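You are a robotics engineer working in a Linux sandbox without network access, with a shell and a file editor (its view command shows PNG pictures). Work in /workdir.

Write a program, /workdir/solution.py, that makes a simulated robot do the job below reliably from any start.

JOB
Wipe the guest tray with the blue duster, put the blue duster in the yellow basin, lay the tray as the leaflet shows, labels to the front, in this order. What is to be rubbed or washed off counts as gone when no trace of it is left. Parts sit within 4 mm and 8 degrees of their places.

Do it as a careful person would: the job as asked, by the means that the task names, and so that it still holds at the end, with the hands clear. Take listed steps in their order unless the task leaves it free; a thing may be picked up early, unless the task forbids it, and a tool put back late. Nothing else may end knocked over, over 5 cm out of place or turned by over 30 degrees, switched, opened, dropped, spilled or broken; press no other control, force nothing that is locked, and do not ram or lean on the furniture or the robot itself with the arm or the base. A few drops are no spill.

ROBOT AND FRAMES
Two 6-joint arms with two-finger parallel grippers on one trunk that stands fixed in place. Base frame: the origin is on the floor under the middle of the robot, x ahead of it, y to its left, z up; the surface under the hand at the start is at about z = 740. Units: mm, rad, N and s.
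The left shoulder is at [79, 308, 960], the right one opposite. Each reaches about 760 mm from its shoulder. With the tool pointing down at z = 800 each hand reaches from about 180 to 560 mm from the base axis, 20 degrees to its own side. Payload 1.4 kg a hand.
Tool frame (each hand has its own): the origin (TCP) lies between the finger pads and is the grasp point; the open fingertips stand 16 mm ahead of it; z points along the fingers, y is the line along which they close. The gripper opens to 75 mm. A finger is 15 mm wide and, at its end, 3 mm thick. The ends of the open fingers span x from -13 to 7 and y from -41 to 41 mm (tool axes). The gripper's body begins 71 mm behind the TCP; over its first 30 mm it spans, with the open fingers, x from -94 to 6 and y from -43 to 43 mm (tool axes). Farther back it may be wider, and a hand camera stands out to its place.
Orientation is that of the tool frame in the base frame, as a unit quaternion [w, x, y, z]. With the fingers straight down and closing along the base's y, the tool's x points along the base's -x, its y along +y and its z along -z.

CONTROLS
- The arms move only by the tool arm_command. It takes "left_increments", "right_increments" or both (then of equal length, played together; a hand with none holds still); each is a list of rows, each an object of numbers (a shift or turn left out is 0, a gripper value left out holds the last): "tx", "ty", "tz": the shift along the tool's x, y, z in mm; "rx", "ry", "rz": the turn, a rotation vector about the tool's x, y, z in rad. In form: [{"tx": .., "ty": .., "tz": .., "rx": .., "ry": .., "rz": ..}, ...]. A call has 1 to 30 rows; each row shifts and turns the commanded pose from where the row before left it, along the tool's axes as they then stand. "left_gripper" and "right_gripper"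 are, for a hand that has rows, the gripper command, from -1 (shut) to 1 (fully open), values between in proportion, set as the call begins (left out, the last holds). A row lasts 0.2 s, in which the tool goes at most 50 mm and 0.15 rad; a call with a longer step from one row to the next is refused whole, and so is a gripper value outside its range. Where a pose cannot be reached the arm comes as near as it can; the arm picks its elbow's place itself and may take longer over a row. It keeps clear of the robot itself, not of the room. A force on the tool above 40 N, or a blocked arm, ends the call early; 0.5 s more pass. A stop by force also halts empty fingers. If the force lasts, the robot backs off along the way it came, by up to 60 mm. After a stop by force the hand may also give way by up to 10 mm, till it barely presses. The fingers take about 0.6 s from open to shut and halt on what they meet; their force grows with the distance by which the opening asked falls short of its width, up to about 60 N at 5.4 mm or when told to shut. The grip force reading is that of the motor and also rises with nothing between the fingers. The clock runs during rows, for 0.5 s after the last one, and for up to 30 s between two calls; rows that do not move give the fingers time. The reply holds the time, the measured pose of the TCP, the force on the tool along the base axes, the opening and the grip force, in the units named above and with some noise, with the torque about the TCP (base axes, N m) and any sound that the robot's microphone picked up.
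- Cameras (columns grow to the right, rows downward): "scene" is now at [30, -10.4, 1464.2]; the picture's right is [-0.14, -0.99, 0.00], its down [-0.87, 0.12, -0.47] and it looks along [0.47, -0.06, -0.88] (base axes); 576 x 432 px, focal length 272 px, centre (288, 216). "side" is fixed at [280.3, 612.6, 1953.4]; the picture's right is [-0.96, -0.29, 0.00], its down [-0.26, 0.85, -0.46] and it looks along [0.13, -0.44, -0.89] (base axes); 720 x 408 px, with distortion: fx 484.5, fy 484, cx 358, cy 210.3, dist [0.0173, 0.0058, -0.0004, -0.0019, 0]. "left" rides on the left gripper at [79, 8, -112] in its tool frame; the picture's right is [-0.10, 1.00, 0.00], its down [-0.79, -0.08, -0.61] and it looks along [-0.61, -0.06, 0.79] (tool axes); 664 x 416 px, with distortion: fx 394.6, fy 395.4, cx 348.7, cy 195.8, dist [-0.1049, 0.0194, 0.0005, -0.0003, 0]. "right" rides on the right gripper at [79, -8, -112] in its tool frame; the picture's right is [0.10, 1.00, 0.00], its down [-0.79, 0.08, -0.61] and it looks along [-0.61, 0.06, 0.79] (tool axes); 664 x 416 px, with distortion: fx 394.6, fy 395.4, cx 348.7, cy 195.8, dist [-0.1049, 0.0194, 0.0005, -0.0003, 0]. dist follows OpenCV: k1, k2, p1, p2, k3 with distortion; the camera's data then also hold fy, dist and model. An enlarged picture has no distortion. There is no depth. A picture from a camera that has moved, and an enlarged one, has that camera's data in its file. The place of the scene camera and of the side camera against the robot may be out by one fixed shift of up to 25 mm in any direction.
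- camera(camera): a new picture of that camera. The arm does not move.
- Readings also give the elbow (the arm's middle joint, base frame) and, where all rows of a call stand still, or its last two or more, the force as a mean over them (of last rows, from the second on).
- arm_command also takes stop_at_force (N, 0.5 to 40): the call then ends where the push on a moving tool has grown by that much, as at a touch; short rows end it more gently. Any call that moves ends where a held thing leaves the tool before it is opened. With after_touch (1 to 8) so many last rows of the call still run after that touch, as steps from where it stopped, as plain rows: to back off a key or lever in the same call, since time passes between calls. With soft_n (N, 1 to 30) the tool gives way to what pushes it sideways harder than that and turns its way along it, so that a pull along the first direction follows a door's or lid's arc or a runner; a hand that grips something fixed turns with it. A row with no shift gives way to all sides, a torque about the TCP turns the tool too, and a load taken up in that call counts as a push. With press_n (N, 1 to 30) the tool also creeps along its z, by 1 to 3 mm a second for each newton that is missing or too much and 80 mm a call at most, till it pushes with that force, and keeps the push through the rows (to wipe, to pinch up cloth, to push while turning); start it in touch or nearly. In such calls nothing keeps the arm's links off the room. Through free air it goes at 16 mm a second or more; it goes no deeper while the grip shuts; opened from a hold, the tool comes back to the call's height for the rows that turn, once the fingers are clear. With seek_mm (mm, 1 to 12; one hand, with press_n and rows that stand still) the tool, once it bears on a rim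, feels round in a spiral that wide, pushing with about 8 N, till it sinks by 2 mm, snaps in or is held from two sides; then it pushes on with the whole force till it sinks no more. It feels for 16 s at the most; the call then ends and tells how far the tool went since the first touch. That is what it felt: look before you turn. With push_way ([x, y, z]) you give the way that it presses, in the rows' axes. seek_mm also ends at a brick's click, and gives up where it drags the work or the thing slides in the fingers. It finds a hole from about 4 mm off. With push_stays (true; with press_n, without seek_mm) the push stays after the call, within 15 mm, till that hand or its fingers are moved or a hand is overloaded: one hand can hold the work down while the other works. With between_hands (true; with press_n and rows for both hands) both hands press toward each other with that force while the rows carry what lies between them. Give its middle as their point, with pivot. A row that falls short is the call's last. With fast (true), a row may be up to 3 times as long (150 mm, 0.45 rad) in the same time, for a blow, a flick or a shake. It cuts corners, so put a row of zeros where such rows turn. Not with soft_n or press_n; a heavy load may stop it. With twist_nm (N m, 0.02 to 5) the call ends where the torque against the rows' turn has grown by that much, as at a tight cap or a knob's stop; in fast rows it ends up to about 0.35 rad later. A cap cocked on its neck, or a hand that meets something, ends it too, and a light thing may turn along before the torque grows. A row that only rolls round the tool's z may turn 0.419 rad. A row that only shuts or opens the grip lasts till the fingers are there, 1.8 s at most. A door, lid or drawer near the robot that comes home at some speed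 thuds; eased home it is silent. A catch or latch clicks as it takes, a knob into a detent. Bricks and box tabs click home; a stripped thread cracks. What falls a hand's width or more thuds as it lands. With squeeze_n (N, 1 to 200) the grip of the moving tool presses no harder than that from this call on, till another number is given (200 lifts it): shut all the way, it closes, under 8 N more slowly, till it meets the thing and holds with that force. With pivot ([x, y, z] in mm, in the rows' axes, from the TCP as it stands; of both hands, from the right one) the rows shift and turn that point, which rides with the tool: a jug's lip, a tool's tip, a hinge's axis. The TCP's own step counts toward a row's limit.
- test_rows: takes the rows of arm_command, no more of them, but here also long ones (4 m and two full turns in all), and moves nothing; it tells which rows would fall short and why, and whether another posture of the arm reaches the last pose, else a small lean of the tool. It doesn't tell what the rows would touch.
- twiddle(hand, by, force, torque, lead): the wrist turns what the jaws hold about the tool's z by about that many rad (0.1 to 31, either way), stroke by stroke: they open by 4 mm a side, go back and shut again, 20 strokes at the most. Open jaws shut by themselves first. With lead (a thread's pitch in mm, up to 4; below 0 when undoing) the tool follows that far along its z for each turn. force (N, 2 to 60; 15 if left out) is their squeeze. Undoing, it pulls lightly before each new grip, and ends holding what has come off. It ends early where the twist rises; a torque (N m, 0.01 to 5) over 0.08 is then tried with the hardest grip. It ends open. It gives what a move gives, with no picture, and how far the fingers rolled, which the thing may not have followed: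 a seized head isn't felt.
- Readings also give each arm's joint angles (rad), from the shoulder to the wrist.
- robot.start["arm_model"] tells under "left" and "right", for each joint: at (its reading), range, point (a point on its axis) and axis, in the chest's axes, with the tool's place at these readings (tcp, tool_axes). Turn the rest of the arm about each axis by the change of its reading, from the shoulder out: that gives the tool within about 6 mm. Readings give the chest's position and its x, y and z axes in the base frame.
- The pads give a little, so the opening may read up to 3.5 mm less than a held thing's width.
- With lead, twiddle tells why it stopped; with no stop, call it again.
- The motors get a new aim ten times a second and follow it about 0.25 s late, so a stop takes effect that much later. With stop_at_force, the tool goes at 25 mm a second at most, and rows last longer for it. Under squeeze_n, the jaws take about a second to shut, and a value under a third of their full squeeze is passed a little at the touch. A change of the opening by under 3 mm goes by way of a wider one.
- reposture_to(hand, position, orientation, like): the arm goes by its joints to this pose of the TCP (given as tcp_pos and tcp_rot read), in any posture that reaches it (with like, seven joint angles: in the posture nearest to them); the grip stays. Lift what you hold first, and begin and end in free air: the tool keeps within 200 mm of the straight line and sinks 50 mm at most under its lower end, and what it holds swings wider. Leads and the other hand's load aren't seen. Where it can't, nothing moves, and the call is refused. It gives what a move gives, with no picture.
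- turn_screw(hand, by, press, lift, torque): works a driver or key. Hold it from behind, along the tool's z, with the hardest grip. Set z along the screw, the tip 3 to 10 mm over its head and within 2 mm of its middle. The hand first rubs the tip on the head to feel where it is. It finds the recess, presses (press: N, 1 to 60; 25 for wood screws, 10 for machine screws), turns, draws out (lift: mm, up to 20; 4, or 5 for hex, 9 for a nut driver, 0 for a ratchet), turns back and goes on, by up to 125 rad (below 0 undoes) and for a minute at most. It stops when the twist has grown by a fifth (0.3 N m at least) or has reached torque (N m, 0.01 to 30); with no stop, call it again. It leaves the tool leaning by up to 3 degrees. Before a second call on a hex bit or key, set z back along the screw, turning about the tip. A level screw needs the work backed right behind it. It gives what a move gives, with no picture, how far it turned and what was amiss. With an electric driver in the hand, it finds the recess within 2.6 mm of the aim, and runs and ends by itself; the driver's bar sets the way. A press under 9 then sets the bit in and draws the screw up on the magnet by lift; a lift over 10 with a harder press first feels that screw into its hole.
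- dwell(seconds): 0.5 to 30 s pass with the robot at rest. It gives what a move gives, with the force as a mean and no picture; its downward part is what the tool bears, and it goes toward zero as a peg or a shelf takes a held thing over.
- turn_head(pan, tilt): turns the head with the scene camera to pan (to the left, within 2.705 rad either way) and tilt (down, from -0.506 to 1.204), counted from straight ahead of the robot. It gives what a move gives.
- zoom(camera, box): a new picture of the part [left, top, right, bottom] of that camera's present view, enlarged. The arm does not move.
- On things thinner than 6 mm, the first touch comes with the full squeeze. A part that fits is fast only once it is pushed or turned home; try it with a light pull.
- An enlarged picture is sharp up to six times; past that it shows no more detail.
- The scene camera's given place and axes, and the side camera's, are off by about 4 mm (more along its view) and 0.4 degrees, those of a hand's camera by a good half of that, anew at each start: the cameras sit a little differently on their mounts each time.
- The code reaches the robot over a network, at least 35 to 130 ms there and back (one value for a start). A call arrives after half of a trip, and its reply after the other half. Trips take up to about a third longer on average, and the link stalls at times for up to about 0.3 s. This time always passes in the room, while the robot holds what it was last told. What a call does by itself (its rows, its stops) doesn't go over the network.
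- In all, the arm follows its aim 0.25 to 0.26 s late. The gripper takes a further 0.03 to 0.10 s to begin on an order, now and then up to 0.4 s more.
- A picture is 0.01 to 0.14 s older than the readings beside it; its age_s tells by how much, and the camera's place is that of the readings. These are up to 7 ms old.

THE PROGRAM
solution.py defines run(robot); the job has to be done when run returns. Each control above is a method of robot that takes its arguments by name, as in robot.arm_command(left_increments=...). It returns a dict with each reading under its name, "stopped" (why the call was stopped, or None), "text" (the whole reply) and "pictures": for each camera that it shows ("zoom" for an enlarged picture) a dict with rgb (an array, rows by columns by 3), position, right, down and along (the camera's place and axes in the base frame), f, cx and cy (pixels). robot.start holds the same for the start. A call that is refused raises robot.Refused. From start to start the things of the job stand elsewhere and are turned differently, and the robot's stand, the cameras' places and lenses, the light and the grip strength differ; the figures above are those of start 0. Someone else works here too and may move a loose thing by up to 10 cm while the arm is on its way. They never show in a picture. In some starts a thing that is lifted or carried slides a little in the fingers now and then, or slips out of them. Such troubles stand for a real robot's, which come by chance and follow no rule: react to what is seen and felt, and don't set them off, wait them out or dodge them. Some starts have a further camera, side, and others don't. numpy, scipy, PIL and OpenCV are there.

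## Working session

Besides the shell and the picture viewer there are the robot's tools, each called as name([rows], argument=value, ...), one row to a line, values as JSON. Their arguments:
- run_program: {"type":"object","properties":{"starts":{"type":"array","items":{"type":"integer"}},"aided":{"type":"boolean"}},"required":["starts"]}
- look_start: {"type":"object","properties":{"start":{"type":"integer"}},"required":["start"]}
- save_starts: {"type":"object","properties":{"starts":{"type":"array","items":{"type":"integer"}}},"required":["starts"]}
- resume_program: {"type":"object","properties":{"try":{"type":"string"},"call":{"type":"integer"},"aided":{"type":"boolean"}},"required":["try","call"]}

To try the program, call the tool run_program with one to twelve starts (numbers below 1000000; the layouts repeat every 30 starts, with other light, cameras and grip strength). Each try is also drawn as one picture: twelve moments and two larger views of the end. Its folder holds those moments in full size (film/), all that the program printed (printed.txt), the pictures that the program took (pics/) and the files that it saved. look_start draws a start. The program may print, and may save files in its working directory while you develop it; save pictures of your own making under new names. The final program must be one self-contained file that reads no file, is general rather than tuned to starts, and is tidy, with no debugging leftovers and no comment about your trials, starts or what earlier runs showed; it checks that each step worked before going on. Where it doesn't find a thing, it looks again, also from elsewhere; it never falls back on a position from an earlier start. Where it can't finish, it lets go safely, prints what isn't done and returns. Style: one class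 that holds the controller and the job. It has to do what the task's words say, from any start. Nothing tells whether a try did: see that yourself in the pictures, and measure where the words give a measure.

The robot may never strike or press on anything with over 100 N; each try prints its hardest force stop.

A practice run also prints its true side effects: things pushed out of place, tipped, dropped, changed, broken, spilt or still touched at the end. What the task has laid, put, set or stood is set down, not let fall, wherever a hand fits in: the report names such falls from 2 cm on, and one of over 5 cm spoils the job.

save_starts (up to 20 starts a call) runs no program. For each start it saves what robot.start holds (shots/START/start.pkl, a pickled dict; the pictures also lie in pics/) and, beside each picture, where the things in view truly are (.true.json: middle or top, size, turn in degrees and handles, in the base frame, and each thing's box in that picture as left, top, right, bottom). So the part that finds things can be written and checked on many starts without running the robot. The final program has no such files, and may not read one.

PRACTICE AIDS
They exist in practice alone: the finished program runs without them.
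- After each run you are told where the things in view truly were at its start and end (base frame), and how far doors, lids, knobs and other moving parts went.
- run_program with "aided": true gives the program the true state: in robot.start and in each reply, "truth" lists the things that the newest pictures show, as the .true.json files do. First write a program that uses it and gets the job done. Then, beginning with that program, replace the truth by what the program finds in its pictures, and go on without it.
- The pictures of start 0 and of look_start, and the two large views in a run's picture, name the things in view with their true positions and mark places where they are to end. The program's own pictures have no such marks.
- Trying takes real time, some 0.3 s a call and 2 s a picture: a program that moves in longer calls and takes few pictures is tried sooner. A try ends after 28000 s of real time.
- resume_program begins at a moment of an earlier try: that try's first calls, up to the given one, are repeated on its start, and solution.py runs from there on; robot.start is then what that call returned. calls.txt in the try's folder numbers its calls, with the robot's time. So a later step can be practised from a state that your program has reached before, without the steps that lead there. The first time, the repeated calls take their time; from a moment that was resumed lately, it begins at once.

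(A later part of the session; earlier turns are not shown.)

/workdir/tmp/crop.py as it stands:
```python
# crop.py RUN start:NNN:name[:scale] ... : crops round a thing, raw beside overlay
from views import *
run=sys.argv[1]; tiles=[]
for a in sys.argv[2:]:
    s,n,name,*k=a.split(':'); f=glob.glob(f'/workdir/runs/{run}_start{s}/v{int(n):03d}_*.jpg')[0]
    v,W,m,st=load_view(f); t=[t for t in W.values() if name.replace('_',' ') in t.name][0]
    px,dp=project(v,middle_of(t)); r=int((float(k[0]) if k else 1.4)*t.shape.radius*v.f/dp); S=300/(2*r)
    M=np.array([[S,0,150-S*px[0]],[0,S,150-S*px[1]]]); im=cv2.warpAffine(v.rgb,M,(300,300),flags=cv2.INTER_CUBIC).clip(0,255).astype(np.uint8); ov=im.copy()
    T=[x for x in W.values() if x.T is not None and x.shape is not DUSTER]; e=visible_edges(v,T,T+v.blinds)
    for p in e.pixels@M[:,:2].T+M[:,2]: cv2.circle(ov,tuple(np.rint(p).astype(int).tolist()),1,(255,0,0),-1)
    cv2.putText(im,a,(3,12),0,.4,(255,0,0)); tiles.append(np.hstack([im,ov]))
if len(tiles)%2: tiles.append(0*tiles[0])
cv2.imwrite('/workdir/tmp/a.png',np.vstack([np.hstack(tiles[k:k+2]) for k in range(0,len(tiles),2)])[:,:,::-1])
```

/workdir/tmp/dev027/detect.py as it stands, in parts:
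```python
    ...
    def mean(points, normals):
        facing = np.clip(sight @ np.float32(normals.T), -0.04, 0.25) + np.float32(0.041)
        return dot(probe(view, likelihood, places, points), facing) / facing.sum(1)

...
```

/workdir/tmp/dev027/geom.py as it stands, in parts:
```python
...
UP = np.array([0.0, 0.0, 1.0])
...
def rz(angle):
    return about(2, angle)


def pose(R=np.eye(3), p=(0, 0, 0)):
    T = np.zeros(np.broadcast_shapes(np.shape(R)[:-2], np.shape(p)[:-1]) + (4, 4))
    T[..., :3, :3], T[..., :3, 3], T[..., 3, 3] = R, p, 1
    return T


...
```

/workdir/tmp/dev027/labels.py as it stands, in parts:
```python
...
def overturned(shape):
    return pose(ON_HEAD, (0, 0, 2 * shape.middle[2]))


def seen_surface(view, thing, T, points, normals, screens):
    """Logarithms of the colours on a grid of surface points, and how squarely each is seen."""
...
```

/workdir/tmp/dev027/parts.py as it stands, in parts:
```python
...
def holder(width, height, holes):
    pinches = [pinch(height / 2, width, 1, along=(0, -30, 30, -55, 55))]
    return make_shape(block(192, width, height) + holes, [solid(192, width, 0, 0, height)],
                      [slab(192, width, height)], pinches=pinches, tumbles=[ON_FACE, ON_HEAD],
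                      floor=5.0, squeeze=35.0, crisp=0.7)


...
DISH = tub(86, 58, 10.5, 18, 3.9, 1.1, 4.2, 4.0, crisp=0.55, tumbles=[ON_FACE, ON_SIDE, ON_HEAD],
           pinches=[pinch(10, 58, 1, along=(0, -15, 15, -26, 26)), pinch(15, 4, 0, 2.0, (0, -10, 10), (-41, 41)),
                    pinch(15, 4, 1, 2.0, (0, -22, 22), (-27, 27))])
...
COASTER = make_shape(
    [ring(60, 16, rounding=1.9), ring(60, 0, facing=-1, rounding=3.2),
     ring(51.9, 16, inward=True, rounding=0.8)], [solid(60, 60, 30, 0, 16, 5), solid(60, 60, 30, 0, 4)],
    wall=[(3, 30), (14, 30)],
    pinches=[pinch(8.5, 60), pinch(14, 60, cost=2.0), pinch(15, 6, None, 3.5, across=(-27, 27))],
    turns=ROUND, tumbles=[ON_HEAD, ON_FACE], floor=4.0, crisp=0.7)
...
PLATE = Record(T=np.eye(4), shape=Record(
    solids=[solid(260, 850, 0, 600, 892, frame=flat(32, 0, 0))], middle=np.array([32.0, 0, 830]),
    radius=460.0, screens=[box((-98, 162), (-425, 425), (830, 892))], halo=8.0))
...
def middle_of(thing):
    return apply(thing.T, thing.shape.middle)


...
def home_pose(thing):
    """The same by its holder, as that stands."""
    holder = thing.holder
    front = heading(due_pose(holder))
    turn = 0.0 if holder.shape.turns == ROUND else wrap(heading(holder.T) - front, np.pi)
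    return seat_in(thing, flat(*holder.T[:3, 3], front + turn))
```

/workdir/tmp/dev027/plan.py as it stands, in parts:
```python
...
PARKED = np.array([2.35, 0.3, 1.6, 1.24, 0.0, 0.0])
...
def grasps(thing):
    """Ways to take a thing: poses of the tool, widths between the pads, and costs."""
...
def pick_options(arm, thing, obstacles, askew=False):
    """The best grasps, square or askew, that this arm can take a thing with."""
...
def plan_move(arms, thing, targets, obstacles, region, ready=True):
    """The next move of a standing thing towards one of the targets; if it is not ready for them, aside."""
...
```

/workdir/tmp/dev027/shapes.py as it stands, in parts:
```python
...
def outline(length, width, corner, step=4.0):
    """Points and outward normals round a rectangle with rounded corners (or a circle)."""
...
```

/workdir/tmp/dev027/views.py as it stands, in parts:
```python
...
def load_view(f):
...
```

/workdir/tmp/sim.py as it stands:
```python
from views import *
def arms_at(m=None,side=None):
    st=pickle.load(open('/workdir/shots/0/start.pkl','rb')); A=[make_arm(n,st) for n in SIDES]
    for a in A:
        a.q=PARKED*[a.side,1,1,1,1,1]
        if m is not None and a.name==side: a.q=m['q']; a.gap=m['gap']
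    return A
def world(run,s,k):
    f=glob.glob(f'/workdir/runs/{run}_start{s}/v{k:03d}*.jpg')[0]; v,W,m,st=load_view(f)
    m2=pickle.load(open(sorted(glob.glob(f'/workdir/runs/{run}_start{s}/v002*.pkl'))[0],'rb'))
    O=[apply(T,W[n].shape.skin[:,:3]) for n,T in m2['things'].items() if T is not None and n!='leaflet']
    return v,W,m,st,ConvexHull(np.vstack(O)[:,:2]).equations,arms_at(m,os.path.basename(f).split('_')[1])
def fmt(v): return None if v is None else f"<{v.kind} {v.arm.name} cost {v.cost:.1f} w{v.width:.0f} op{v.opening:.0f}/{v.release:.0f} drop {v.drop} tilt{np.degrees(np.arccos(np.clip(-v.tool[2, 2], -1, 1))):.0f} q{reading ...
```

```bash
cd /workdir && cat > tmp/p86.py <<'E'
from sim import *
import time
for s,k,name in [(86,42,'vanity kit'),(86,61,'shower cap'),(81,45,'carton rack'),(89,37,'front coaster')]:
    v,W,m,st,region,arms=world('027',s,k); t=W[name]; obs=[x for x in W.values() if x.T is not None and x is not t]+[PLATE]
    for a in arms: a.q=PARKED*[a.side,1,1,1,1,1]
    print(name,middle_of(t).round(),t.T[:3,:3].round(2).tolist(),'leaflet',W['leaflet'].T[:3,3].round())
    tools,w,c=grasps(t); print('  grasps',len(tools))
    for a in arms:
        for askew in (0,1):
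            p=pick_options(a,t,obs,askew); p2=pick_options(a,t,[PLATE],askew); print('  ',a.name,askew,len(p.costs),p.costs.min(initial=99).round(1),'free',len(p2.costs),p2.costs.min(initial=99).round(1))
    if t.holder.T is not None:
        t0=time.time(); print('  ',fmt(plan_move(arms,t,home_pose(t)@pose(rz([0,np.pi])),obs,region)),time.time()-t0)
E
./py ../tmp/p86.py; cat dev/arm.py | sed -n 1,189p
```

```text
vanity kit [513. 105. 768.] [[-0.0, 0.21, 0.98], [1.0, -0.02, 0.01], [0.02, 0.98, -0.21]] leaflet [611.  53. 740.]
  grasps 156
   left 0 26 0.5 free 32 0.5
   left 1 495 1.5 free 495 1.5
   right 0 7 1.5 free 13 1.5
   right 1 357 2.5 free 487 2.5
   None 0.5388836860656738
shower cap [573.  91. 767.] [[0.01, 0.47, 0.88], [1.0, 0.01, -0.02], [-0.02, 0.88, -0.47]] leaflet [611.  53. 740.]
  grasps 156
   left 0 14 0.8 free 22 0.8
   left 1 494 1.7 free 499 1.7
   right 0 0 99.0 free 4 2.3
   right 1 21 6.0 free 371 3.1
   None 0.23964548110961914
carton rack [512. 375. 760.] [[-0.84, 0.0, -0.54], [0.54, 0.0, -0.84], [0.0, -1.0, -0.0]] leaflet [673. 199. 740.]
  grasps 0
   left 0 0 99.0 free 0 99.0
   left 1 0 99.0 free 0 99.0
   right 0 0 99.0 free 0 99.0
   right 1 0 99.0 free 0 99.0
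   None 0.015284538269042969


# ---------------------------------------------------------------- the arms
# Joints, from the shoulder out: swing, lift, elbow, wrist pitch, wrist roll, spin. The elbow is
# kept bent, since a nearly straight arm follows its commands poorly.

SIDES = {"left": 1.0, "right": -1.0}
JOINT_AXES = (2, 1, 1, 1, 0, 2)
LINKS = np.array([[20, 0, 0], [0, 0, 264], [-60, 0, 245], [0, 0, 74], [0, 0, 0], [44, 0, 166.3]])
JOINT_LOW = np.array([-2.55, -1.53, 0.58, -1.536, -1.53, -2.059])
JOINT_HIGH = np.array([2.55, 2.05, 3.05, 1.536, 1.53, 2.059])
FRICTION = np.array([4.5, 15.5, 6.5, 7.5, 9.3, 6.3]) / 1000
SAG = np.array([0.0, -1.3, -2.6, 0.0, 0.0, 0.0]) / 1000
SCATTER = np.array([1.8, 3.5, 4.5, 3.5, 2.2, 2.6]) / 1000
BACKLASH = np.array([2.4, 0.9, 0.4, 0.8, 1.5, 1.0]) / 1000
FULL_OPENING = 75.0


def chain(side, q):
    """Points on the joints' axes, the axes and the tool's pose, for one or many sets of angles."""
    R, p = np.eye(3), np.array([60, 300 * side, 960]) + np.zeros(q.shape[:-1] + (3,))
    points, axes = [], []
    for k, (axis, link) in enumerate(zip(JOINT_AXES, LINKS)):
        R = R @ about(axis, q[..., k])
        points.append(p)
        axes.append(R[..., axis])
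        p = p + R @ link
    return np.stack(points, -2), np.stack(axes, -2), pose(R, p)


def tool_pose(side, q):
    return chain(side, q)[2]


def bending(q):
    """How far the joints give under the arm's weight, beyond what their readings show."""
    upper, fore, wrist = np.moveaxis(np.cumsum(q[..., 1:4], -1), -1, 0)
    loads = np.stack([np.sin(upper), np.sin(fore - 0.24), np.sin(wrist), np.sin(q[..., 4]) * np.cos(wrist)], -1)
    return loads @ np.array([[0, 6.4, 0, 0, 0, 0], [0, 3.9, 2.4, 0, 0, 0], [0, 1.4, 0.9, 12.2, 0, 0],
                             [0, 0, 0, 0, 11.1, 0]]) / 1000


def joint_rates(side, q, point):
    """How a point that rides on the tool shifts and turns with each joint."""
    points, axes, _ = chain(side, q)
    return np.c_[np.cross(axes, point - points), axes].T


def solve_joints(side, T, least_elbow=None):
    """Joint angles for one or many tool poses; not a number where the arm is too short.

    Given a least angle for the elbow, the arm falls short of a pose rather than stretch beyond it.
    """
    wrist = T[..., :3, 3] - T[..., :3, :3] @ LINKS[5] - [60, 300 * side, 960]
    swing = np.arctan2(wrist[..., 1], wrist[..., 0])
    M = rz(-swing) @ T[..., :3, :3]
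    pitch = np.arctan2(M[..., 0, 2], M[..., 2, 2]) % (2 * np.pi)
    out = np.hypot(wrist[..., 0], wrist[..., 1]) - LINKS[0, 0] - LINKS[3, 2] * np.sin(pitch)
    up = wrist[..., 2] - LINKS[3, 2] * np.cos(pitch)
    upper, fore = np.linalg.norm(LINKS[1:3], axis=1)
    cosine = (out ** 2 + up ** 2 - upper ** 2 - fore ** 2) / (2 * upper * fore)
    crook = np.arctan2(-LINKS[2, 0], LINKS[2, 2])
    if least_elbow is not None:
        cosine = np.minimum(cosine, np.cos(least_elbow - crook))
    bend = np.arccos(np.where(np.abs(cosine) < 1, cosine, np.nan))
    lift = np.arctan2(out, up) - np.arctan2(fore * np.sin(bend), upper + fore * cosine)
    elbow = bend + crook
    return np.stack([swing, lift, elbow, pitch - lift - elbow, -np.arcsin(M[..., 1, 2].clip(-1, 1)),
                     np.arctan2(M[..., 1, 0], M[..., 1, 1])], -1)


def joint_room(q):
    """How far the angles stay from the nearest limit."""
    return np.nan_to_num(np.minimum(q - JOINT_LOW, JOINT_HIGH - q).min(-1), nan=-1.0)


def read_joints(reply, name):
    """The joint angles of a reply, refined by the tool's place, which is given more finely."""
    side, raw = SIDES[name], reply[name + "_joint angles"]
    q = np.array([-side * raw[0], raw[1], raw[3], raw[4], side * (np.pi / 2 - raw[5]), -side * raw[6]])
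    place = tool_pose(side, q)[:3, 3]
    rates = joint_rates(side, q, place)[:3]
    return q + rates.T @ np.linalg.solve(rates @ rates.T + 300 ** 2 * np.eye(3),
                                         reply[name + "_tcp_pos"] - place)


def robot_joints(side, q):
    """The angles as the robot counts them."""
    return np.array([-side * q[0], q[1], 0, q[2], q[3], np.pi / 2 - side * q[4], -side * q[5]])


def row_between(A, B):
    step = inv(A) @ B
    return np.r_[step[:3, 3], rotvec(step[:3, :3])]


def joint_line(start, end, count):
    return start + (end - start) * np.linspace(0, 1, count + 1)[1:, None]


def tool_line(A, B, step, turn):
    """Poses that lead straight from A to B, at most a step and a turn apart."""
    move = between(A, B)
    count = int(max(np.linalg.norm(move[:3]) / step, np.linalg.norm(move[3:]) / turn)) + 1
    return np.array([twist(move * k / count, A[:3, 3]) @ A for k in range(1, count + 1)])


def least_joints(rates, miss):
    """The joint steps that best make up for a miss, given that each joint that moves adds scatter."""
    best, lowest_cost = np.zeros(6), np.inf
    for code in range(1, 64):
        used = (code >> np.arange(6)) % 2 == 1
        step = np.zeros(6)
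        step[used] = np.linalg.lstsq(rates[:, used], miss, rcond=None)[0]
        cost = ((rates @ step - miss) ** 2).sum() + ((rates * SCATTER)[:, used] ** 2).sum()
        if cost < lowest_cost and np.abs(step[used]).min() > 0.0016:
            best, lowest_cost = step, cost
    return best


def finger_section(z):
    """Back edge and thickness of a finger at this height along the tool."""
    levels = (-70, -50, -40, -30, -15, 0, 16)
    return (np.interp(z, levels, (-97, -86, -62, -50, -35, -22, -6)),
            np.interp(z, levels, (28, 28, 25, 18, 10, 6, 3)))


def hand_spheres():
    """Spheres that fill the hand: x, y, z, radius, and which way each moves as the fingers open."""
    rows = []
    for z in (14.5, 9, 3, -4, -12, -21, -31, -42, -56):
        back, thickness = finger_section(z)
        radius = thickness / 2
        count = int((7 - back - thickness) / max(thickness, 6)) + 2
        for x in np.linspace(back + radius, 7 - radius, count):
            rows += [[x, side * radius, z, radius, side] for side in (-1, 1)]
    rows += [[x, y, -84, 15, 0] for x in np.linspace(-84, -6, 5) for y in (-30, -10, 10, 30)]
    rows += [[-44, 0, z, radius, 0] for z, radius in ((-115, 36), (-145, 38), (-172, 45))]
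    rows += [[x, 0, -113, 9, 0] for x in (10, 27, 44, 61)]
    rows += [[79.5 + x, y, -113.5 + z, 8.5, 0] for y in (-13, 0, 13) for x, z in ((1, 6), (6, -1), (-1, -6), (-6, 1))]
    return np.array(rows)


HAND_SPHERES = hand_spheres()


def hand_points(opening):
    """Middles of the hand's spheres in the tool frame, for one or many openings."""
    sideways = np.asarray(opening, float)[..., None] / 2 * HAND_SPHERES[:, 4]
    return HAND_SPHERES[:, :3] + sideways[..., None] * [0, 1, 0]


def arm_spheres(side, q, tool, opening):
    """Middles and radii of spheres that fill the hand, the wrist and the forearm."""
    points = chain(side, q)[0]
    shares = np.array([[0.0], [0.25], [0.5], [0.75]])
    fore = points[..., 3:4, :] + shares * (points[..., 2:3, :] - points[..., 3:4, :])
    return (np.concatenate([apply(tool, hand_points(opening)), points[..., 4:5, :], fore], -2),
            np.r_[HAND_SPHERES[:, 3], [45] * 5])


def body_gap(side, q, opening):
    """How far the hand stays from where the robot halts it, near the plate or the shoulder of its own body."""
    points = apply(tool_pose(side, q), hand_points(opening))
    plate = distance(points, solid(320, 856, 0, 600, 851), np.eye(4))
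    shoulder = np.hypot(points[..., 0] - 60, points[..., 1] - 300 * side) - 66
    guards = 6 * np.abs(HAND_SPHERES[:, 4]) + 13 * (HAND_SPHERES[:, 0] > 70)
    return (np.minimum(plate, shoulder) - HAND_SPHERES[:, 3] - guards).min(-1)


def hand_shape(opening):
    """The hand as something that hides things from a camera."""
    def section(z, side):
        back, thickness = finger_section(z)
        return [[x, side * (opening / 2 + y), z] for x in (7, back) for y in (0, thickness)]

    fingers = [convex(section(low, side) + section(high, side))
               for side in (-1, 1) for low, high in ((16, -15), (-15, -40), (-40, -70))]
    return Record(halo=3.0, screens=fingers + [box((-97, 8), (-45, 45), (-100, -68)),
                                               box((-84, -4), (-40, 40), (-215, -100))])


def arm_shape(side, q):
    """The links of an arm and its camera as something that hides things from the head."""
    points, _, T = chain(side, q)
    cube = box((-1, 1), (-1, 1), (-1, 1)).points
    links = [(points[1], points[2], 42), (points[2], points[3], 45), (points[3], points[4], 42),
             (apply(T, [0, 0, -113]), apply(T, [80, 0, -113]), 22)]
    return Record(halo=12.0, screens=[convex(np.r_[a + r * cube, b + r * cube]) for a, b, r in links])Traceback (most recent call last):
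  File "/workdir/dev/../tmp/p86.py", line 6, in <module>
    print(name,middle_of(t).round(),t.T[:3,:3].round(2).tolist(),'leaflet',W['leaflet'].T[:3,3].round())
               ~~~~~~~~~^^^
  File "/workdir/dev/parts.py", line 178, in middle_of
    return apply(thing.T, thing.shape.middle)
  File "/workdir/dev/geom.py", line 70, in apply
    origin = T[..., :3, 3] if T.ndim == 2 or points.ndim == 1 else T[..., None, :3, 3]
                              ^^^^^^
AttributeError: 'NoneType' object has no attribute 'ndim'
```

```bash
cd /workdir && ./py ../tmp/crop.py 027 89:38:front_coaster 89:39:front_coaster 69:34:back_coaster 69:35:back_coaster 69:44:front_coaster 69:45:front_coaster 83:29:soap_dish 89:150:front_cover:3 2>&1 | tail -3; grep -n "soap" runs/027_start89/trace.txt | grep "find\|strayed\|take" | cut -c1-140
```

```text
    origin = T[..., :3, 3] if T.ndim == 2 or points.ndim == 1 else T[..., None, :3, 3]
                              ^^^^^^
AttributeError: 'NoneType' object has no attribute 'ndim'
8:   find carton rack:[393. 386. 755.] bottle stand:[201. 462. 752.] soap dish:[511. 434. 749.] back coaster:[ 396. -149.  748.] front coast
109:take( soap dish <lay left cost 2.4 w4 op28/16 tilt0 to [234. 150. 744.]> )
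883:take( soap <lay left cost 2.6 w38 op62/58 tilt15 to [234. 151. 748.]> )
902:   find soap:[504. 547. 751.]
903:take( soap <lay left cost 2.6 w38 op62/58 tilt15 to [234. 151. 748.]> )
906:   strayed soap [504. 546. 751.] [  0.   0. 100.] 
910:   strayed soap [503. 547. 751.] [  0.   0. 100.] 
937:   strayed soap [228. 151. 759.] [  0.  -0. 100.] 
943:   strayed soap [228. 151. 759.] [  0.  -0. 100.] 
949:take( soap <set aside right cost 123.6 w58 op66/75 tilt20 to [250.  15. 766.]> )
955:   strayed soap [228. 151. 759.] [  -0.    0. -100.] 
959:   strayed soap [228. 151. 759.] [  -0.    0. -100.] 
992:take( soap <set aside left cost 16.5 w38 op62/58 tilt25 to [164. 540. 769.]> )
1036:   find soap:- back glass:[424. -62. 803.]
1040:   find soap:[558. -93. 787.]LEANS[-92.  -2. -39.]
1130:   find soap:-
1142:   find soap:-
1145:   find soap:-
1150:   find soap:[266. 371. 769.]LYING[ 85. -53.   0.]
1154:take( soap <lay left cost 8.2 w38 op62/58 tilt45 to [234. 151. 748.]> )
1156:   strayed soap [267. 371. 769.] [ 84. -54.   0.] 
1160:   strayed soap [267. 371. 769.] [ 84. -54.   0.] 
```

View /workdir/tmp/a.png

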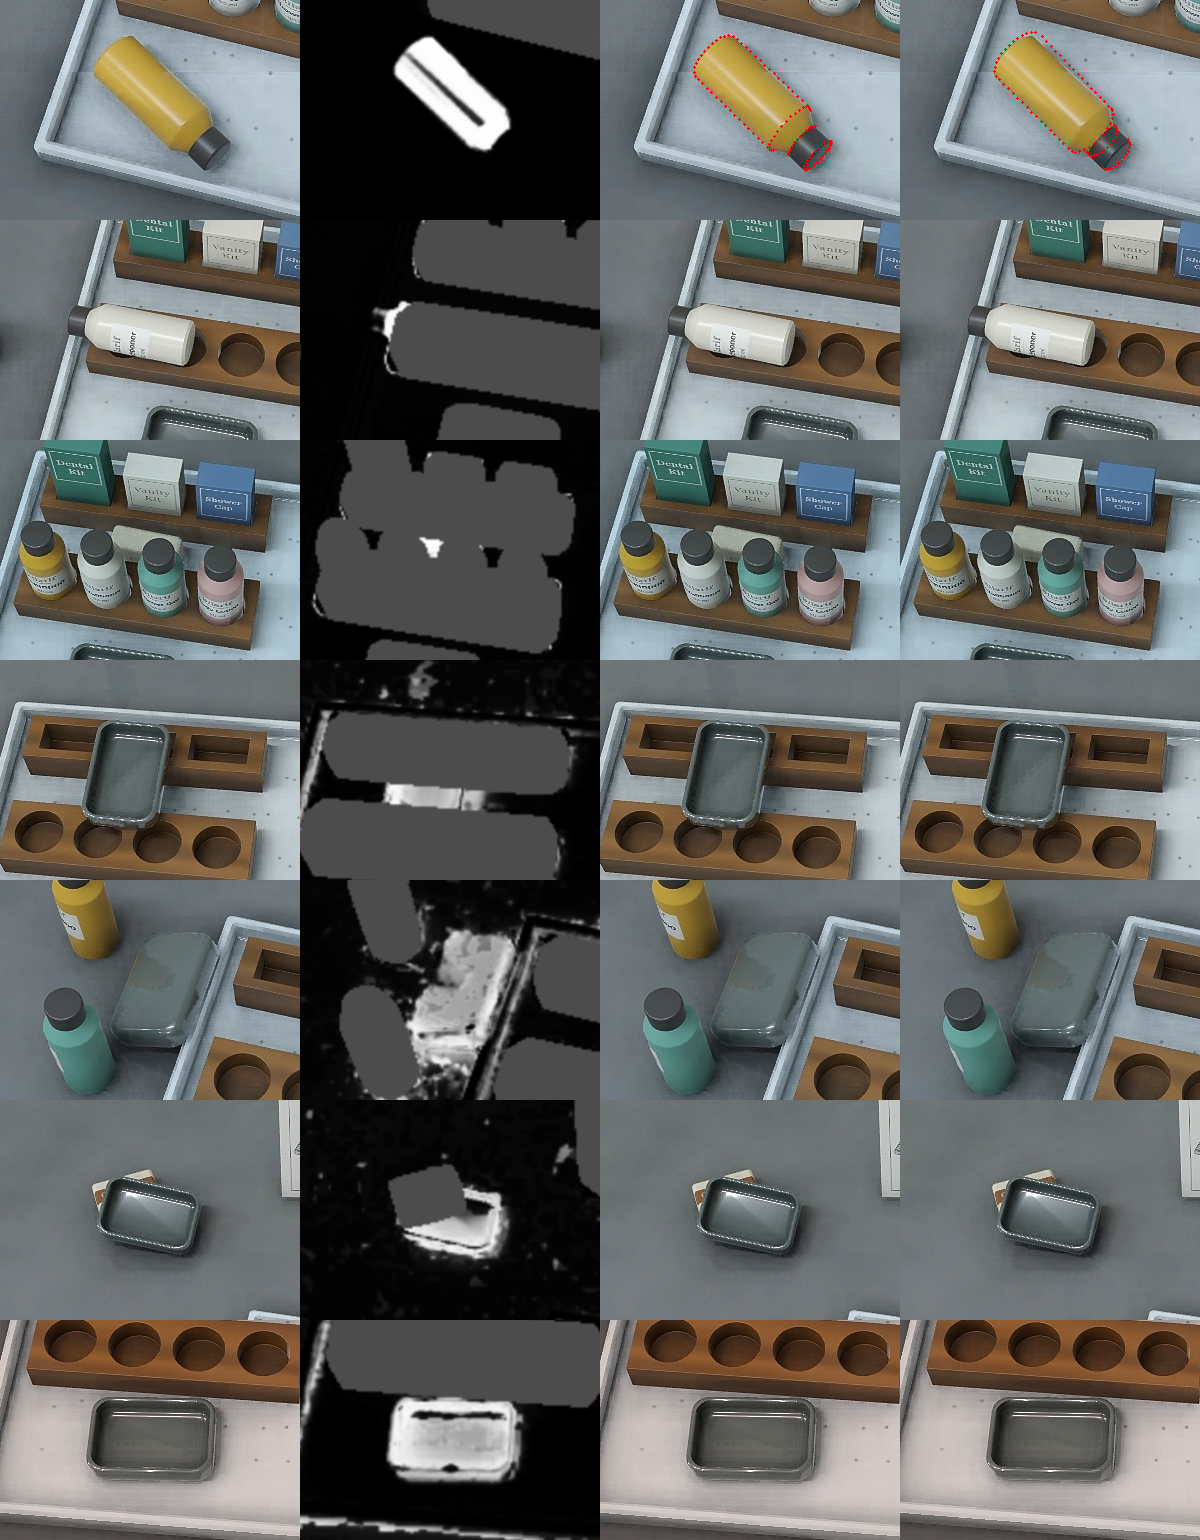

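```bash
cd /workdir && rm -f tmp/a.png; ./py ../tmp/crop.py 027 89:38:front_coaster 89:39:front_coaster 69:34:back_coaster 69:35:back_coaster 69:44:front_coaster 69:45:front_coaster 2>&1 | tail -3; ls tmp/a.png
```

```text
    origin = T[..., :3, 3] if T.ndim == 2 or points.ndim == 1 else T[..., None, :3, 3]
                              ^^^^^^
AttributeError: 'NoneType' object has no attribute 'ndim'ls: cannot access 'tmp/a.png': No such file or directory
```

View /workdir/tmp/a.png

```text
The path /workdir/tmp/a.png does not exist. Please provide a valid path.
```

```bash
cd /workdir && grep -B1 "strayed.*coaster" runs/027_start69/trace.txt runs/027_start83/trace.txt| grep -v "^--" | cut -c1-120 | head -20;  grep -A1 "strayed.*coaster" runs/027_start69/trace.txt runs/027_start83/trace.txt runs/027_start89/trace.txt | grep -o "start[0-9]*\|look v[0-9a-z_]*\|FLIP\|strayed.*" | tr '\n' ' ' | cut -c1-2500
```

```text
runs/027_start69/trace.txt-   fit back coaster <sup 0.69 n73 [ 0.1 -0.1 -0.2] [-1. -1. -0.]>
runs/027_start69/trace.txt:   strayed back coaster [ 453. -180.  759.] [-23.  42. -88.] FLIP
runs/027_start69/trace.txt-   fit back coaster <sup 0.47 n50 [ 0.  -0.1  0. ] [-4.  1.  1.]>
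runs/027_start69/trace.txt:   strayed back coaster [ 451. -178.  758.] [ 15. -55.  82.] 
runs/027_start69/trace.txt-   fit front coaster <sup 0.71 n95 [-0.  0. -0.] [ 0. -0.  0.]>
runs/027_start69/trace.txt:   strayed front coaster [343. -79. 752.] [ -0.   0. 100.] 
runs/027_start69/trace.txt-   fit front coaster <sup 0.73 n96 [-0. -0.  0.] [-0. -0.  0.]>
runs/027_start69/trace.txt:   strayed front coaster [342. -79. 752.] [ -0.   0. 100.] 
runs/027_start69/trace.txt-   fit front coaster <sup 0.75 n81 [-0. -0. -0.] [-0. -0.  0.]>
runs/027_start69/trace.txt:   strayed front coaster [ 309. -123.  752.] [  0.   0. 100.] 
runs/027_start69/trace.txt-   fit front coaster <sup 0.75 n87 [-0.  0.  0.] [-0. -0.  0.]>
runs/027_start69/trace.txt:   strayed front coaster [ 309. -122.  752.] [  0.   0. 100.] 
runs/027_start83/trace.txt-   fit back coaster <sup 0.78 n60 [ 0.1 -0.  -0.2] [1. 3. 1.]>
runs/027_start83/trace.txt:   strayed back coaster [ 465. -208.  761.] [ 97. -20. -14.] 
runs/027_start83/trace.txt-   fit back coaster <sup 0.75 n59 [-0.1  0.   0.1] [ 0. -0.  0.]>
runs/027_start83/trace.txt:   strayed back coaster [ 464. -208.  763.] [ 97. -13. -22.] 
runs/027_start83/trace.txt-   fit back coaster <sup 0.72 n64 [-0.  -0.   0.1] [-0. -0. -0.]>
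runs/027_start83/trace.txt:   strayed back coaster [ 461. -209.  764.] [ 98.  -5. -20.] 
runs/027_start83/trace.txt-   fit back coaster <sup 0.79 n96 [-0. -0.  0.] [ 0. -0.  0.]>
runs/027_start83/trace.txt:   strayed back coaster [ 476. -313.  748.] [ -0.   0. 100.] 
start69 strayed back coaster [ 453. -180.  759.] [-23.  42. -88.] FLIP start69 look v035_right_back_coaster start69 strayed back coaster [ 451. -178.  758.] [ 15. -55.  82.]  start69 look v036_right_back_coaster start69 strayed front coaster [343. -79. 752.] [ -0.   0. 100.]  start69 look v045_left_front_coaster start69 strayed front coaster [342. -79. 752.] [ -0.   0. 100.]  start69 look v046_left_front_coaster start69 strayed front coaster [ 309. -123.  752.] [  0.   0. 100.]  start69 look v195_right_front_coaster start69 strayed front coaster [ 309. -122.  752.] [  0.   0. 100.]  start69 look v196_right_front_coaster start83 strayed back coaster [ 465. -208.  761.] [ 97. -20. -14.]  start83 look v038_right_back_coaster start83 strayed back coaster [ 464. -208.  763.] [ 97. -13. -22.]  start83 look v039_right_back_coaster start83 strayed back coaster [ 461. -209.  764.] [ 98.  -5. -20.]  start83 look v040_right_back_coaster start83 strayed back coaster [ 476. -313.  748.] [ -0.   0. 100.]  start83 look v045_right_back_coaster start83 strayed back coaster [ 476. -313.  748.] [ -0.   0. 100.]  start83 look v046_right_back_coaster start83 strayed front coaster [ 376. -132.  768.] [ -0.   1. 100.]  start83 look v056_right_front_coaster start83 strayed front coaster [ 376. -132.  768.] [ -0.   1. 100.]  start83 look v057_right_front_coaster start89 strayed front coaster [ 624. -232.  748.] [  -0.    0. -100.]  start89 look v038_right_front_coaster start89 strayed front coaster [ 623. -232.  748.] [  -0.    0. -100.]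 FLIP start89 look v039_right_front_coaster start89 strayed front coaster [ 623. -231.  748.] [  0.  -0. 100.] FLIP start89 look v040_right_front_coaster start89 strayed front coaster [ 624. -232.  748.] [  -0.    0. -100.]  start89 look v041_right_front_coaster start89 strayed front coaster [ 623. -231.  748.] [  -0.    0. -100.] FLIP start89 look v042_right_front_coaster start89 strayed front coaster [ 623. -232.  748.] [  0.  -0. 100.] FLIP start89 look v043_right_front_coaster start89 strayed front coaster [ 624. -232.  748.] [  -0.    0. -100.]  start89 look v044_right_front_coaster start89 strayed front coaster [ 623. -232.  748.] [  -0.    0. -100.] FLIP start89 look v045_right_front_coaster start89 strayed front coaster [ 623. -232.  748.] [  0.  -0. 100.] FLIP start89 look v046_right_front_coaster start89 strayed front coaster [ 624. -232.  748.] [  -0.    0. -100.]  start89 look v047_right_front_coaster start89 strayed front coaster [ 624
```

```bash
cd /workdir && rm -f tmp/a.png; ./py ../tmp/crop.py 027 89:38:front_coaster 89:39:front_coaster 69:35:back_coaster 69:36:back_coaster 69:45:front_coaster 69:46:front_coaster 2>&1 | tail -3; ls tmp/a.png
```

```text
tmp/a.png
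```

View /workdir/tmp/a.png

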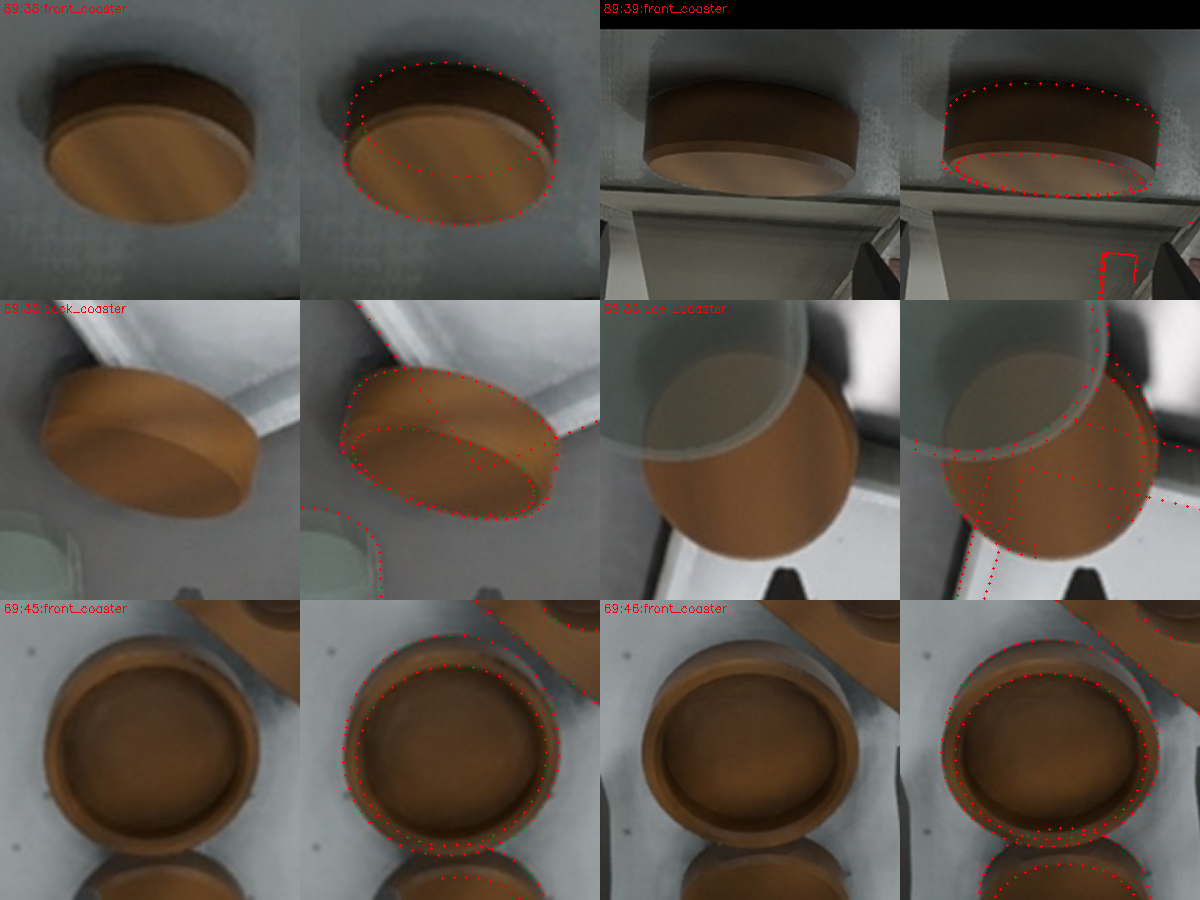

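```bash
cd /workdir && cat > tmp/hol.py <<'E'
from views import *
def hollow(view,thing,T,screens):
    body=thing.shape.solids[0]
    pts,nor=outline(body.length,body.width,body.corner,6.0)
    ins=np.r_[2.0,2.5,3.0,5.5,6.5,7.5,8.5] if thing.shape is COASTER else np.r_[1.5,2,2.5,5,6,7,8]
    P=pts-ins[:,None,None]*nor+body.high*UP
    logs,facing=seen_surface(view,thing,T,P,np.broadcast_to(UP,P.shape),screens)
    light,shown=logs.mean(-1),facing.min(0)>0.45
    d=light[:3].mean(0)-light[3:].mean(0)
    return (np.median(d[shown]),np.median(np.abs(d[shown])),np.percentile(d[shown],75),np.median(facing[0])) if shown.sum()>12 else (np.nan,)*4
R={}
for d in sorted(glob.glob('/workdir/runs/027_start*')+glob.glob('/workdir/runs/025_start*')):
    s=d[-2:]
    for f in sorted(glob.glob(d+'/v*_coaster.jpg')+glob.glob(d+'/v*_dish.jpg')):
        v,W,m,st=load_view(f); name=' '.join(os.path.basename(f)[:-4].split('_')[2:]); t=W[name]
        if m['held'] or t.T is None or abs(t.T[2,2])<0.7: continue
        T=t.T if t.T[2,2]>0 else t.T@overturned(t.shape)
        r=hollow(v,t,T,v.screens)
        down=(s,name) in (('89','front coaster'),('69','back coaster')) and int(os.path.basename(f)[1:4])>(36 if s=='89' else 33)
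        if np.isfinite(r[0]): R.setdefault((t.shape is DISH,down),[]).append(r+(int(s),int(os.path.basename(f)[1:4])))
np.set_printoptions(precision=2,suppress=True)
for k,a in R.items():
    a=np.array(a); print(k,len(a)); print(np.percentile(a[:,:3],[0,2,10,50,90,100],axis=0).T); print(a[np.argsort(a[:,2]*(1-2*k[1]))[:4]])
E
./py ../tmp/hol.py
```

```text
(True, False) 138
[[-0.17  0.25  0.39  0.57  0.68  0.92]
 [ 0.01  0.3   0.41  0.57  0.68  0.92]
 [ 0.    0.46  0.6   0.83  1.09  1.35]]
[[-0.01  0.01  0.    0.83 87.   24.  ]
 [-0.17  0.47  0.28  0.65 37.   36.  ]
 [ 0.36  0.36  0.43  0.4  38.   49.  ]
 [ 0.26  0.4   0.47  0.41 38.   45.  ]]
(False, False) 166
[[-0.    0.35  0.42  0.52  0.93  1.08]
 [ 0.01  0.35  0.42  0.52  0.93  1.08]
 [ 0.01  0.53  0.6   0.81  1.24  1.54]]
[[-0.    0.01  0.01  0.85 60.   60.  ]
 [ 0.41  0.41  0.48  0.84 84.   44.  ]
 [ 0.39  0.39  0.52  0.55 49.   42.  ]
 [ 0.45  0.45  0.52  0.91 87.   48.  ]]
(False, True) 18
[[-0.01 -0.    0.01  0.03  0.06  0.06]
 [ 0.04  0.04  0.04  0.07  0.08  0.08]
 [ 0.04  0.04  0.06  0.09  0.11  0.12]]
[[  0.06   0.06   0.12   0.84  69.    51.  ]
 [  0.06   0.07   0.12   0.53  89.   132.  ]
 [  0.05   0.05   0.11   0.84  69.    52.  ]
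 [  0.03   0.08   0.1    0.53  89.    38.  ]]
```

```bash
cd /workdir && grep -n "strayed\|\.last\b" dev/*.py | grep -v debug; cat tmp/ed.py; cat dev/ctl_wipe.py
```

```text
dev/ctl.py:210:        if sought and placed and thing.strayed and thing.holder:
dev/ctl.py:373:            if thing.last is not None:
dev/ctl.py:374:                thing.T = thing.last
dev/ctl_lay.py:15:                arm.held.last, arm.held = None, None
dev/ctl_lay.py:182:        arm.held, thing.strayed = None, thing.strayed and T is arm.source
dev/detect.py:290:                     if thing.strayed or not fallen}.values():
dev/labels.py:158:    thing.strayed, thing.last, thing.T = thing.T is not None, thing.T, None
def edit(p,*pairs):
    s=open(p).read()
    for a,b in pairs:
        if isinstance(a,tuple):
            i=s.index(a[0]); j=s.index(a[1],i) if a[1] else len(s); s=s[:i]+b+s[j:]
        else:
            assert a in s,(p,a); s=s.replace(a,b)
    open(p,'w').write(s)

    # ------------------------------------------------------------ wiping

    def move_duster(self, arm, targets):
        """Lays the duster, which the arm holds, down at one of these poses."""
        move = best_place(arm, DUSTER, self.in_hand(arm), targets, self.obstacles(), False)
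        if move:
            move.release = 55.0
            self.put(move)

    def fetch_duster(self, arm):
        """Gets the duster into this hand, by way of the tray if only the other arm reaches it."""
        other = self.arms[arm is self.arms[0]]
        for _ in range(8):
            if self.disturbed or self.missing([self.duster]):
                self.survey()
            if arm.held:
                return True
            if other.held:
                spots = apply(self.tray.T, level_grid(((-90, 91), (-45, 46)), 15, TRAY.floor).reshape(-1, 3))
                spot = spots[np.maximum(radius_from(arm, spots), radius_from(other, spots)).argmin()]
                self.move_duster(other, flat(*spot, heading(self.tray.T) + np.arange(24) * np.pi / 12))
                self.disturbed = True
                continue
            for hand in (arm, other) if self.duster.T is not None else ():
                picks = pick_options(hand, self.duster, self.obstacles(self.duster))
                if picks.costs.min(initial=np.inf) < (3 if hand is arm else np.inf):
                    spins = np.abs(readings_for(hand, picks.tools)[:, 5])
                    self.take(self.duster, move_with(hand, picks, np.argmin(picks.costs + 0.2 * spins)))
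                    break
        return False

    def rub(self, arm, patch, R):
        """Rubs over a patch of the tray with the duster, and tells whether that went through."""
        def tools(corners, press):
            return pose(R, apply(self.tray.T, np.c_[corners, np.full(len(corners), RUB_LEVEL - press)]))

        corners = strokes(patch)
        if not self.travel(arm, readings_for(arm, tools(corners, -28)[0])):
            self.still_holds(arm)
            return False
        view = self.look(arm)
        if view.clarity.get("tray", 1.0) < 0.4 or np.linalg.norm(view.agreement.step[:3]) > 6:
            self.rise(arm)
            before = self.tray.T
            self.survey()
            if np.linalg.norm(between(before, self.tray.T)[:3]) > 3:
                return False
            self.travel(arm, readings_for(arm, tools(corners, -28)[0]))
        poses = np.vstack([tools(corners[:1], -28), tools(corners, RUB_PRESS)])
        legs = [reachable_part(arm, tool_line(a, b, 10.0, 0.1)) for a, b in zip(poses, poses[1:])]
        finished = self.follow(arm, legs, 120.0, free=False)
        return self.still_holds(arm) and finished

    def rub_all(self, patches):
        """Shares the patches out between the arms; the one nearer to the basin begins."""
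        for patch in patches:
            corners = np.array([[x, y, RUB_LEVEL] for x in np.linspace(patch.low[0], patch.high[0], 4)
                                for y in np.linspace(patch.low[1], patch.high[1], 4)])
            patch.plans = [plan_rub(arm, apply(self.tray.T, corners), self.obstacles(self.duster)) for arm in self.arms]
        first = int(nearest(self.arms, self.basin.T[:3, 3]) is self.arms[1])
        for patch in patches:
            patch.hand = first if patch.plans[first].cost < patch.plans[1 - first].cost + 0.7 else 1 - first
        for patch in sorted(patches, key=lambda patch: patch.hand != first):
            arm, plan = self.arms[patch.hand], patch.plans[patch.hand]
            for _ in range(3 if np.isfinite(plan.cost) else 0):
                if self.fetch_duster(arm) and self.rub(arm, patch, plan.R):
                    break

    def duster_in_basin(self):
        if self.duster.T is None or self.basin.T is None or any(arm.held is self.duster for arm in self.arms):
            return False
        return (np.abs(apply(inv(self.basin.T), self.duster.T[:3, 3])[:2]) < 25).all()

    def stow_duster(self):
        """Puts the duster in the basin, and tells whether the head sees it there."""
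        for _ in range(5):
            arm = self.basin.T is not None and nearest(self.arms, self.basin.T[:3, 3])
            if arm and self.fetch_duster(arm) and self.basin.T is not None:
                self.move_duster(arm, self.basin.T @ flat(0, 0, BASIN.floor, np.arange(4) * np.pi / 2))
            self.survey()
            if self.duster_in_basin():
                return True
        return False

    def marks(self):
        view = self.overview(apply(self.tray.T, TRAY.skin[:, :3]))
        return find_marks(view, self.tray, self.obstacles())

    def wipe(self):
        """Wipes the whole floor of the tray, then whatever still shows, and puts the duster away."""
        marks = self.marks()
        patches = [patch_around(np.array([x, y]), np.array([48.0, 46.0]), 1)
                   for x, y in ((90, -40), (90, 40), (0, 40), (0, -40), (-90, -40), (-90, 40))]
        patches += patches_for(marks[marks[:, 2] > 0.25])
        for _ in range(5):
            self.rub_all(patches)
            if not self.stow_duster():
                return False
            patches = patches_for(self.marks())
            if not patches:
                return True
        return False
```

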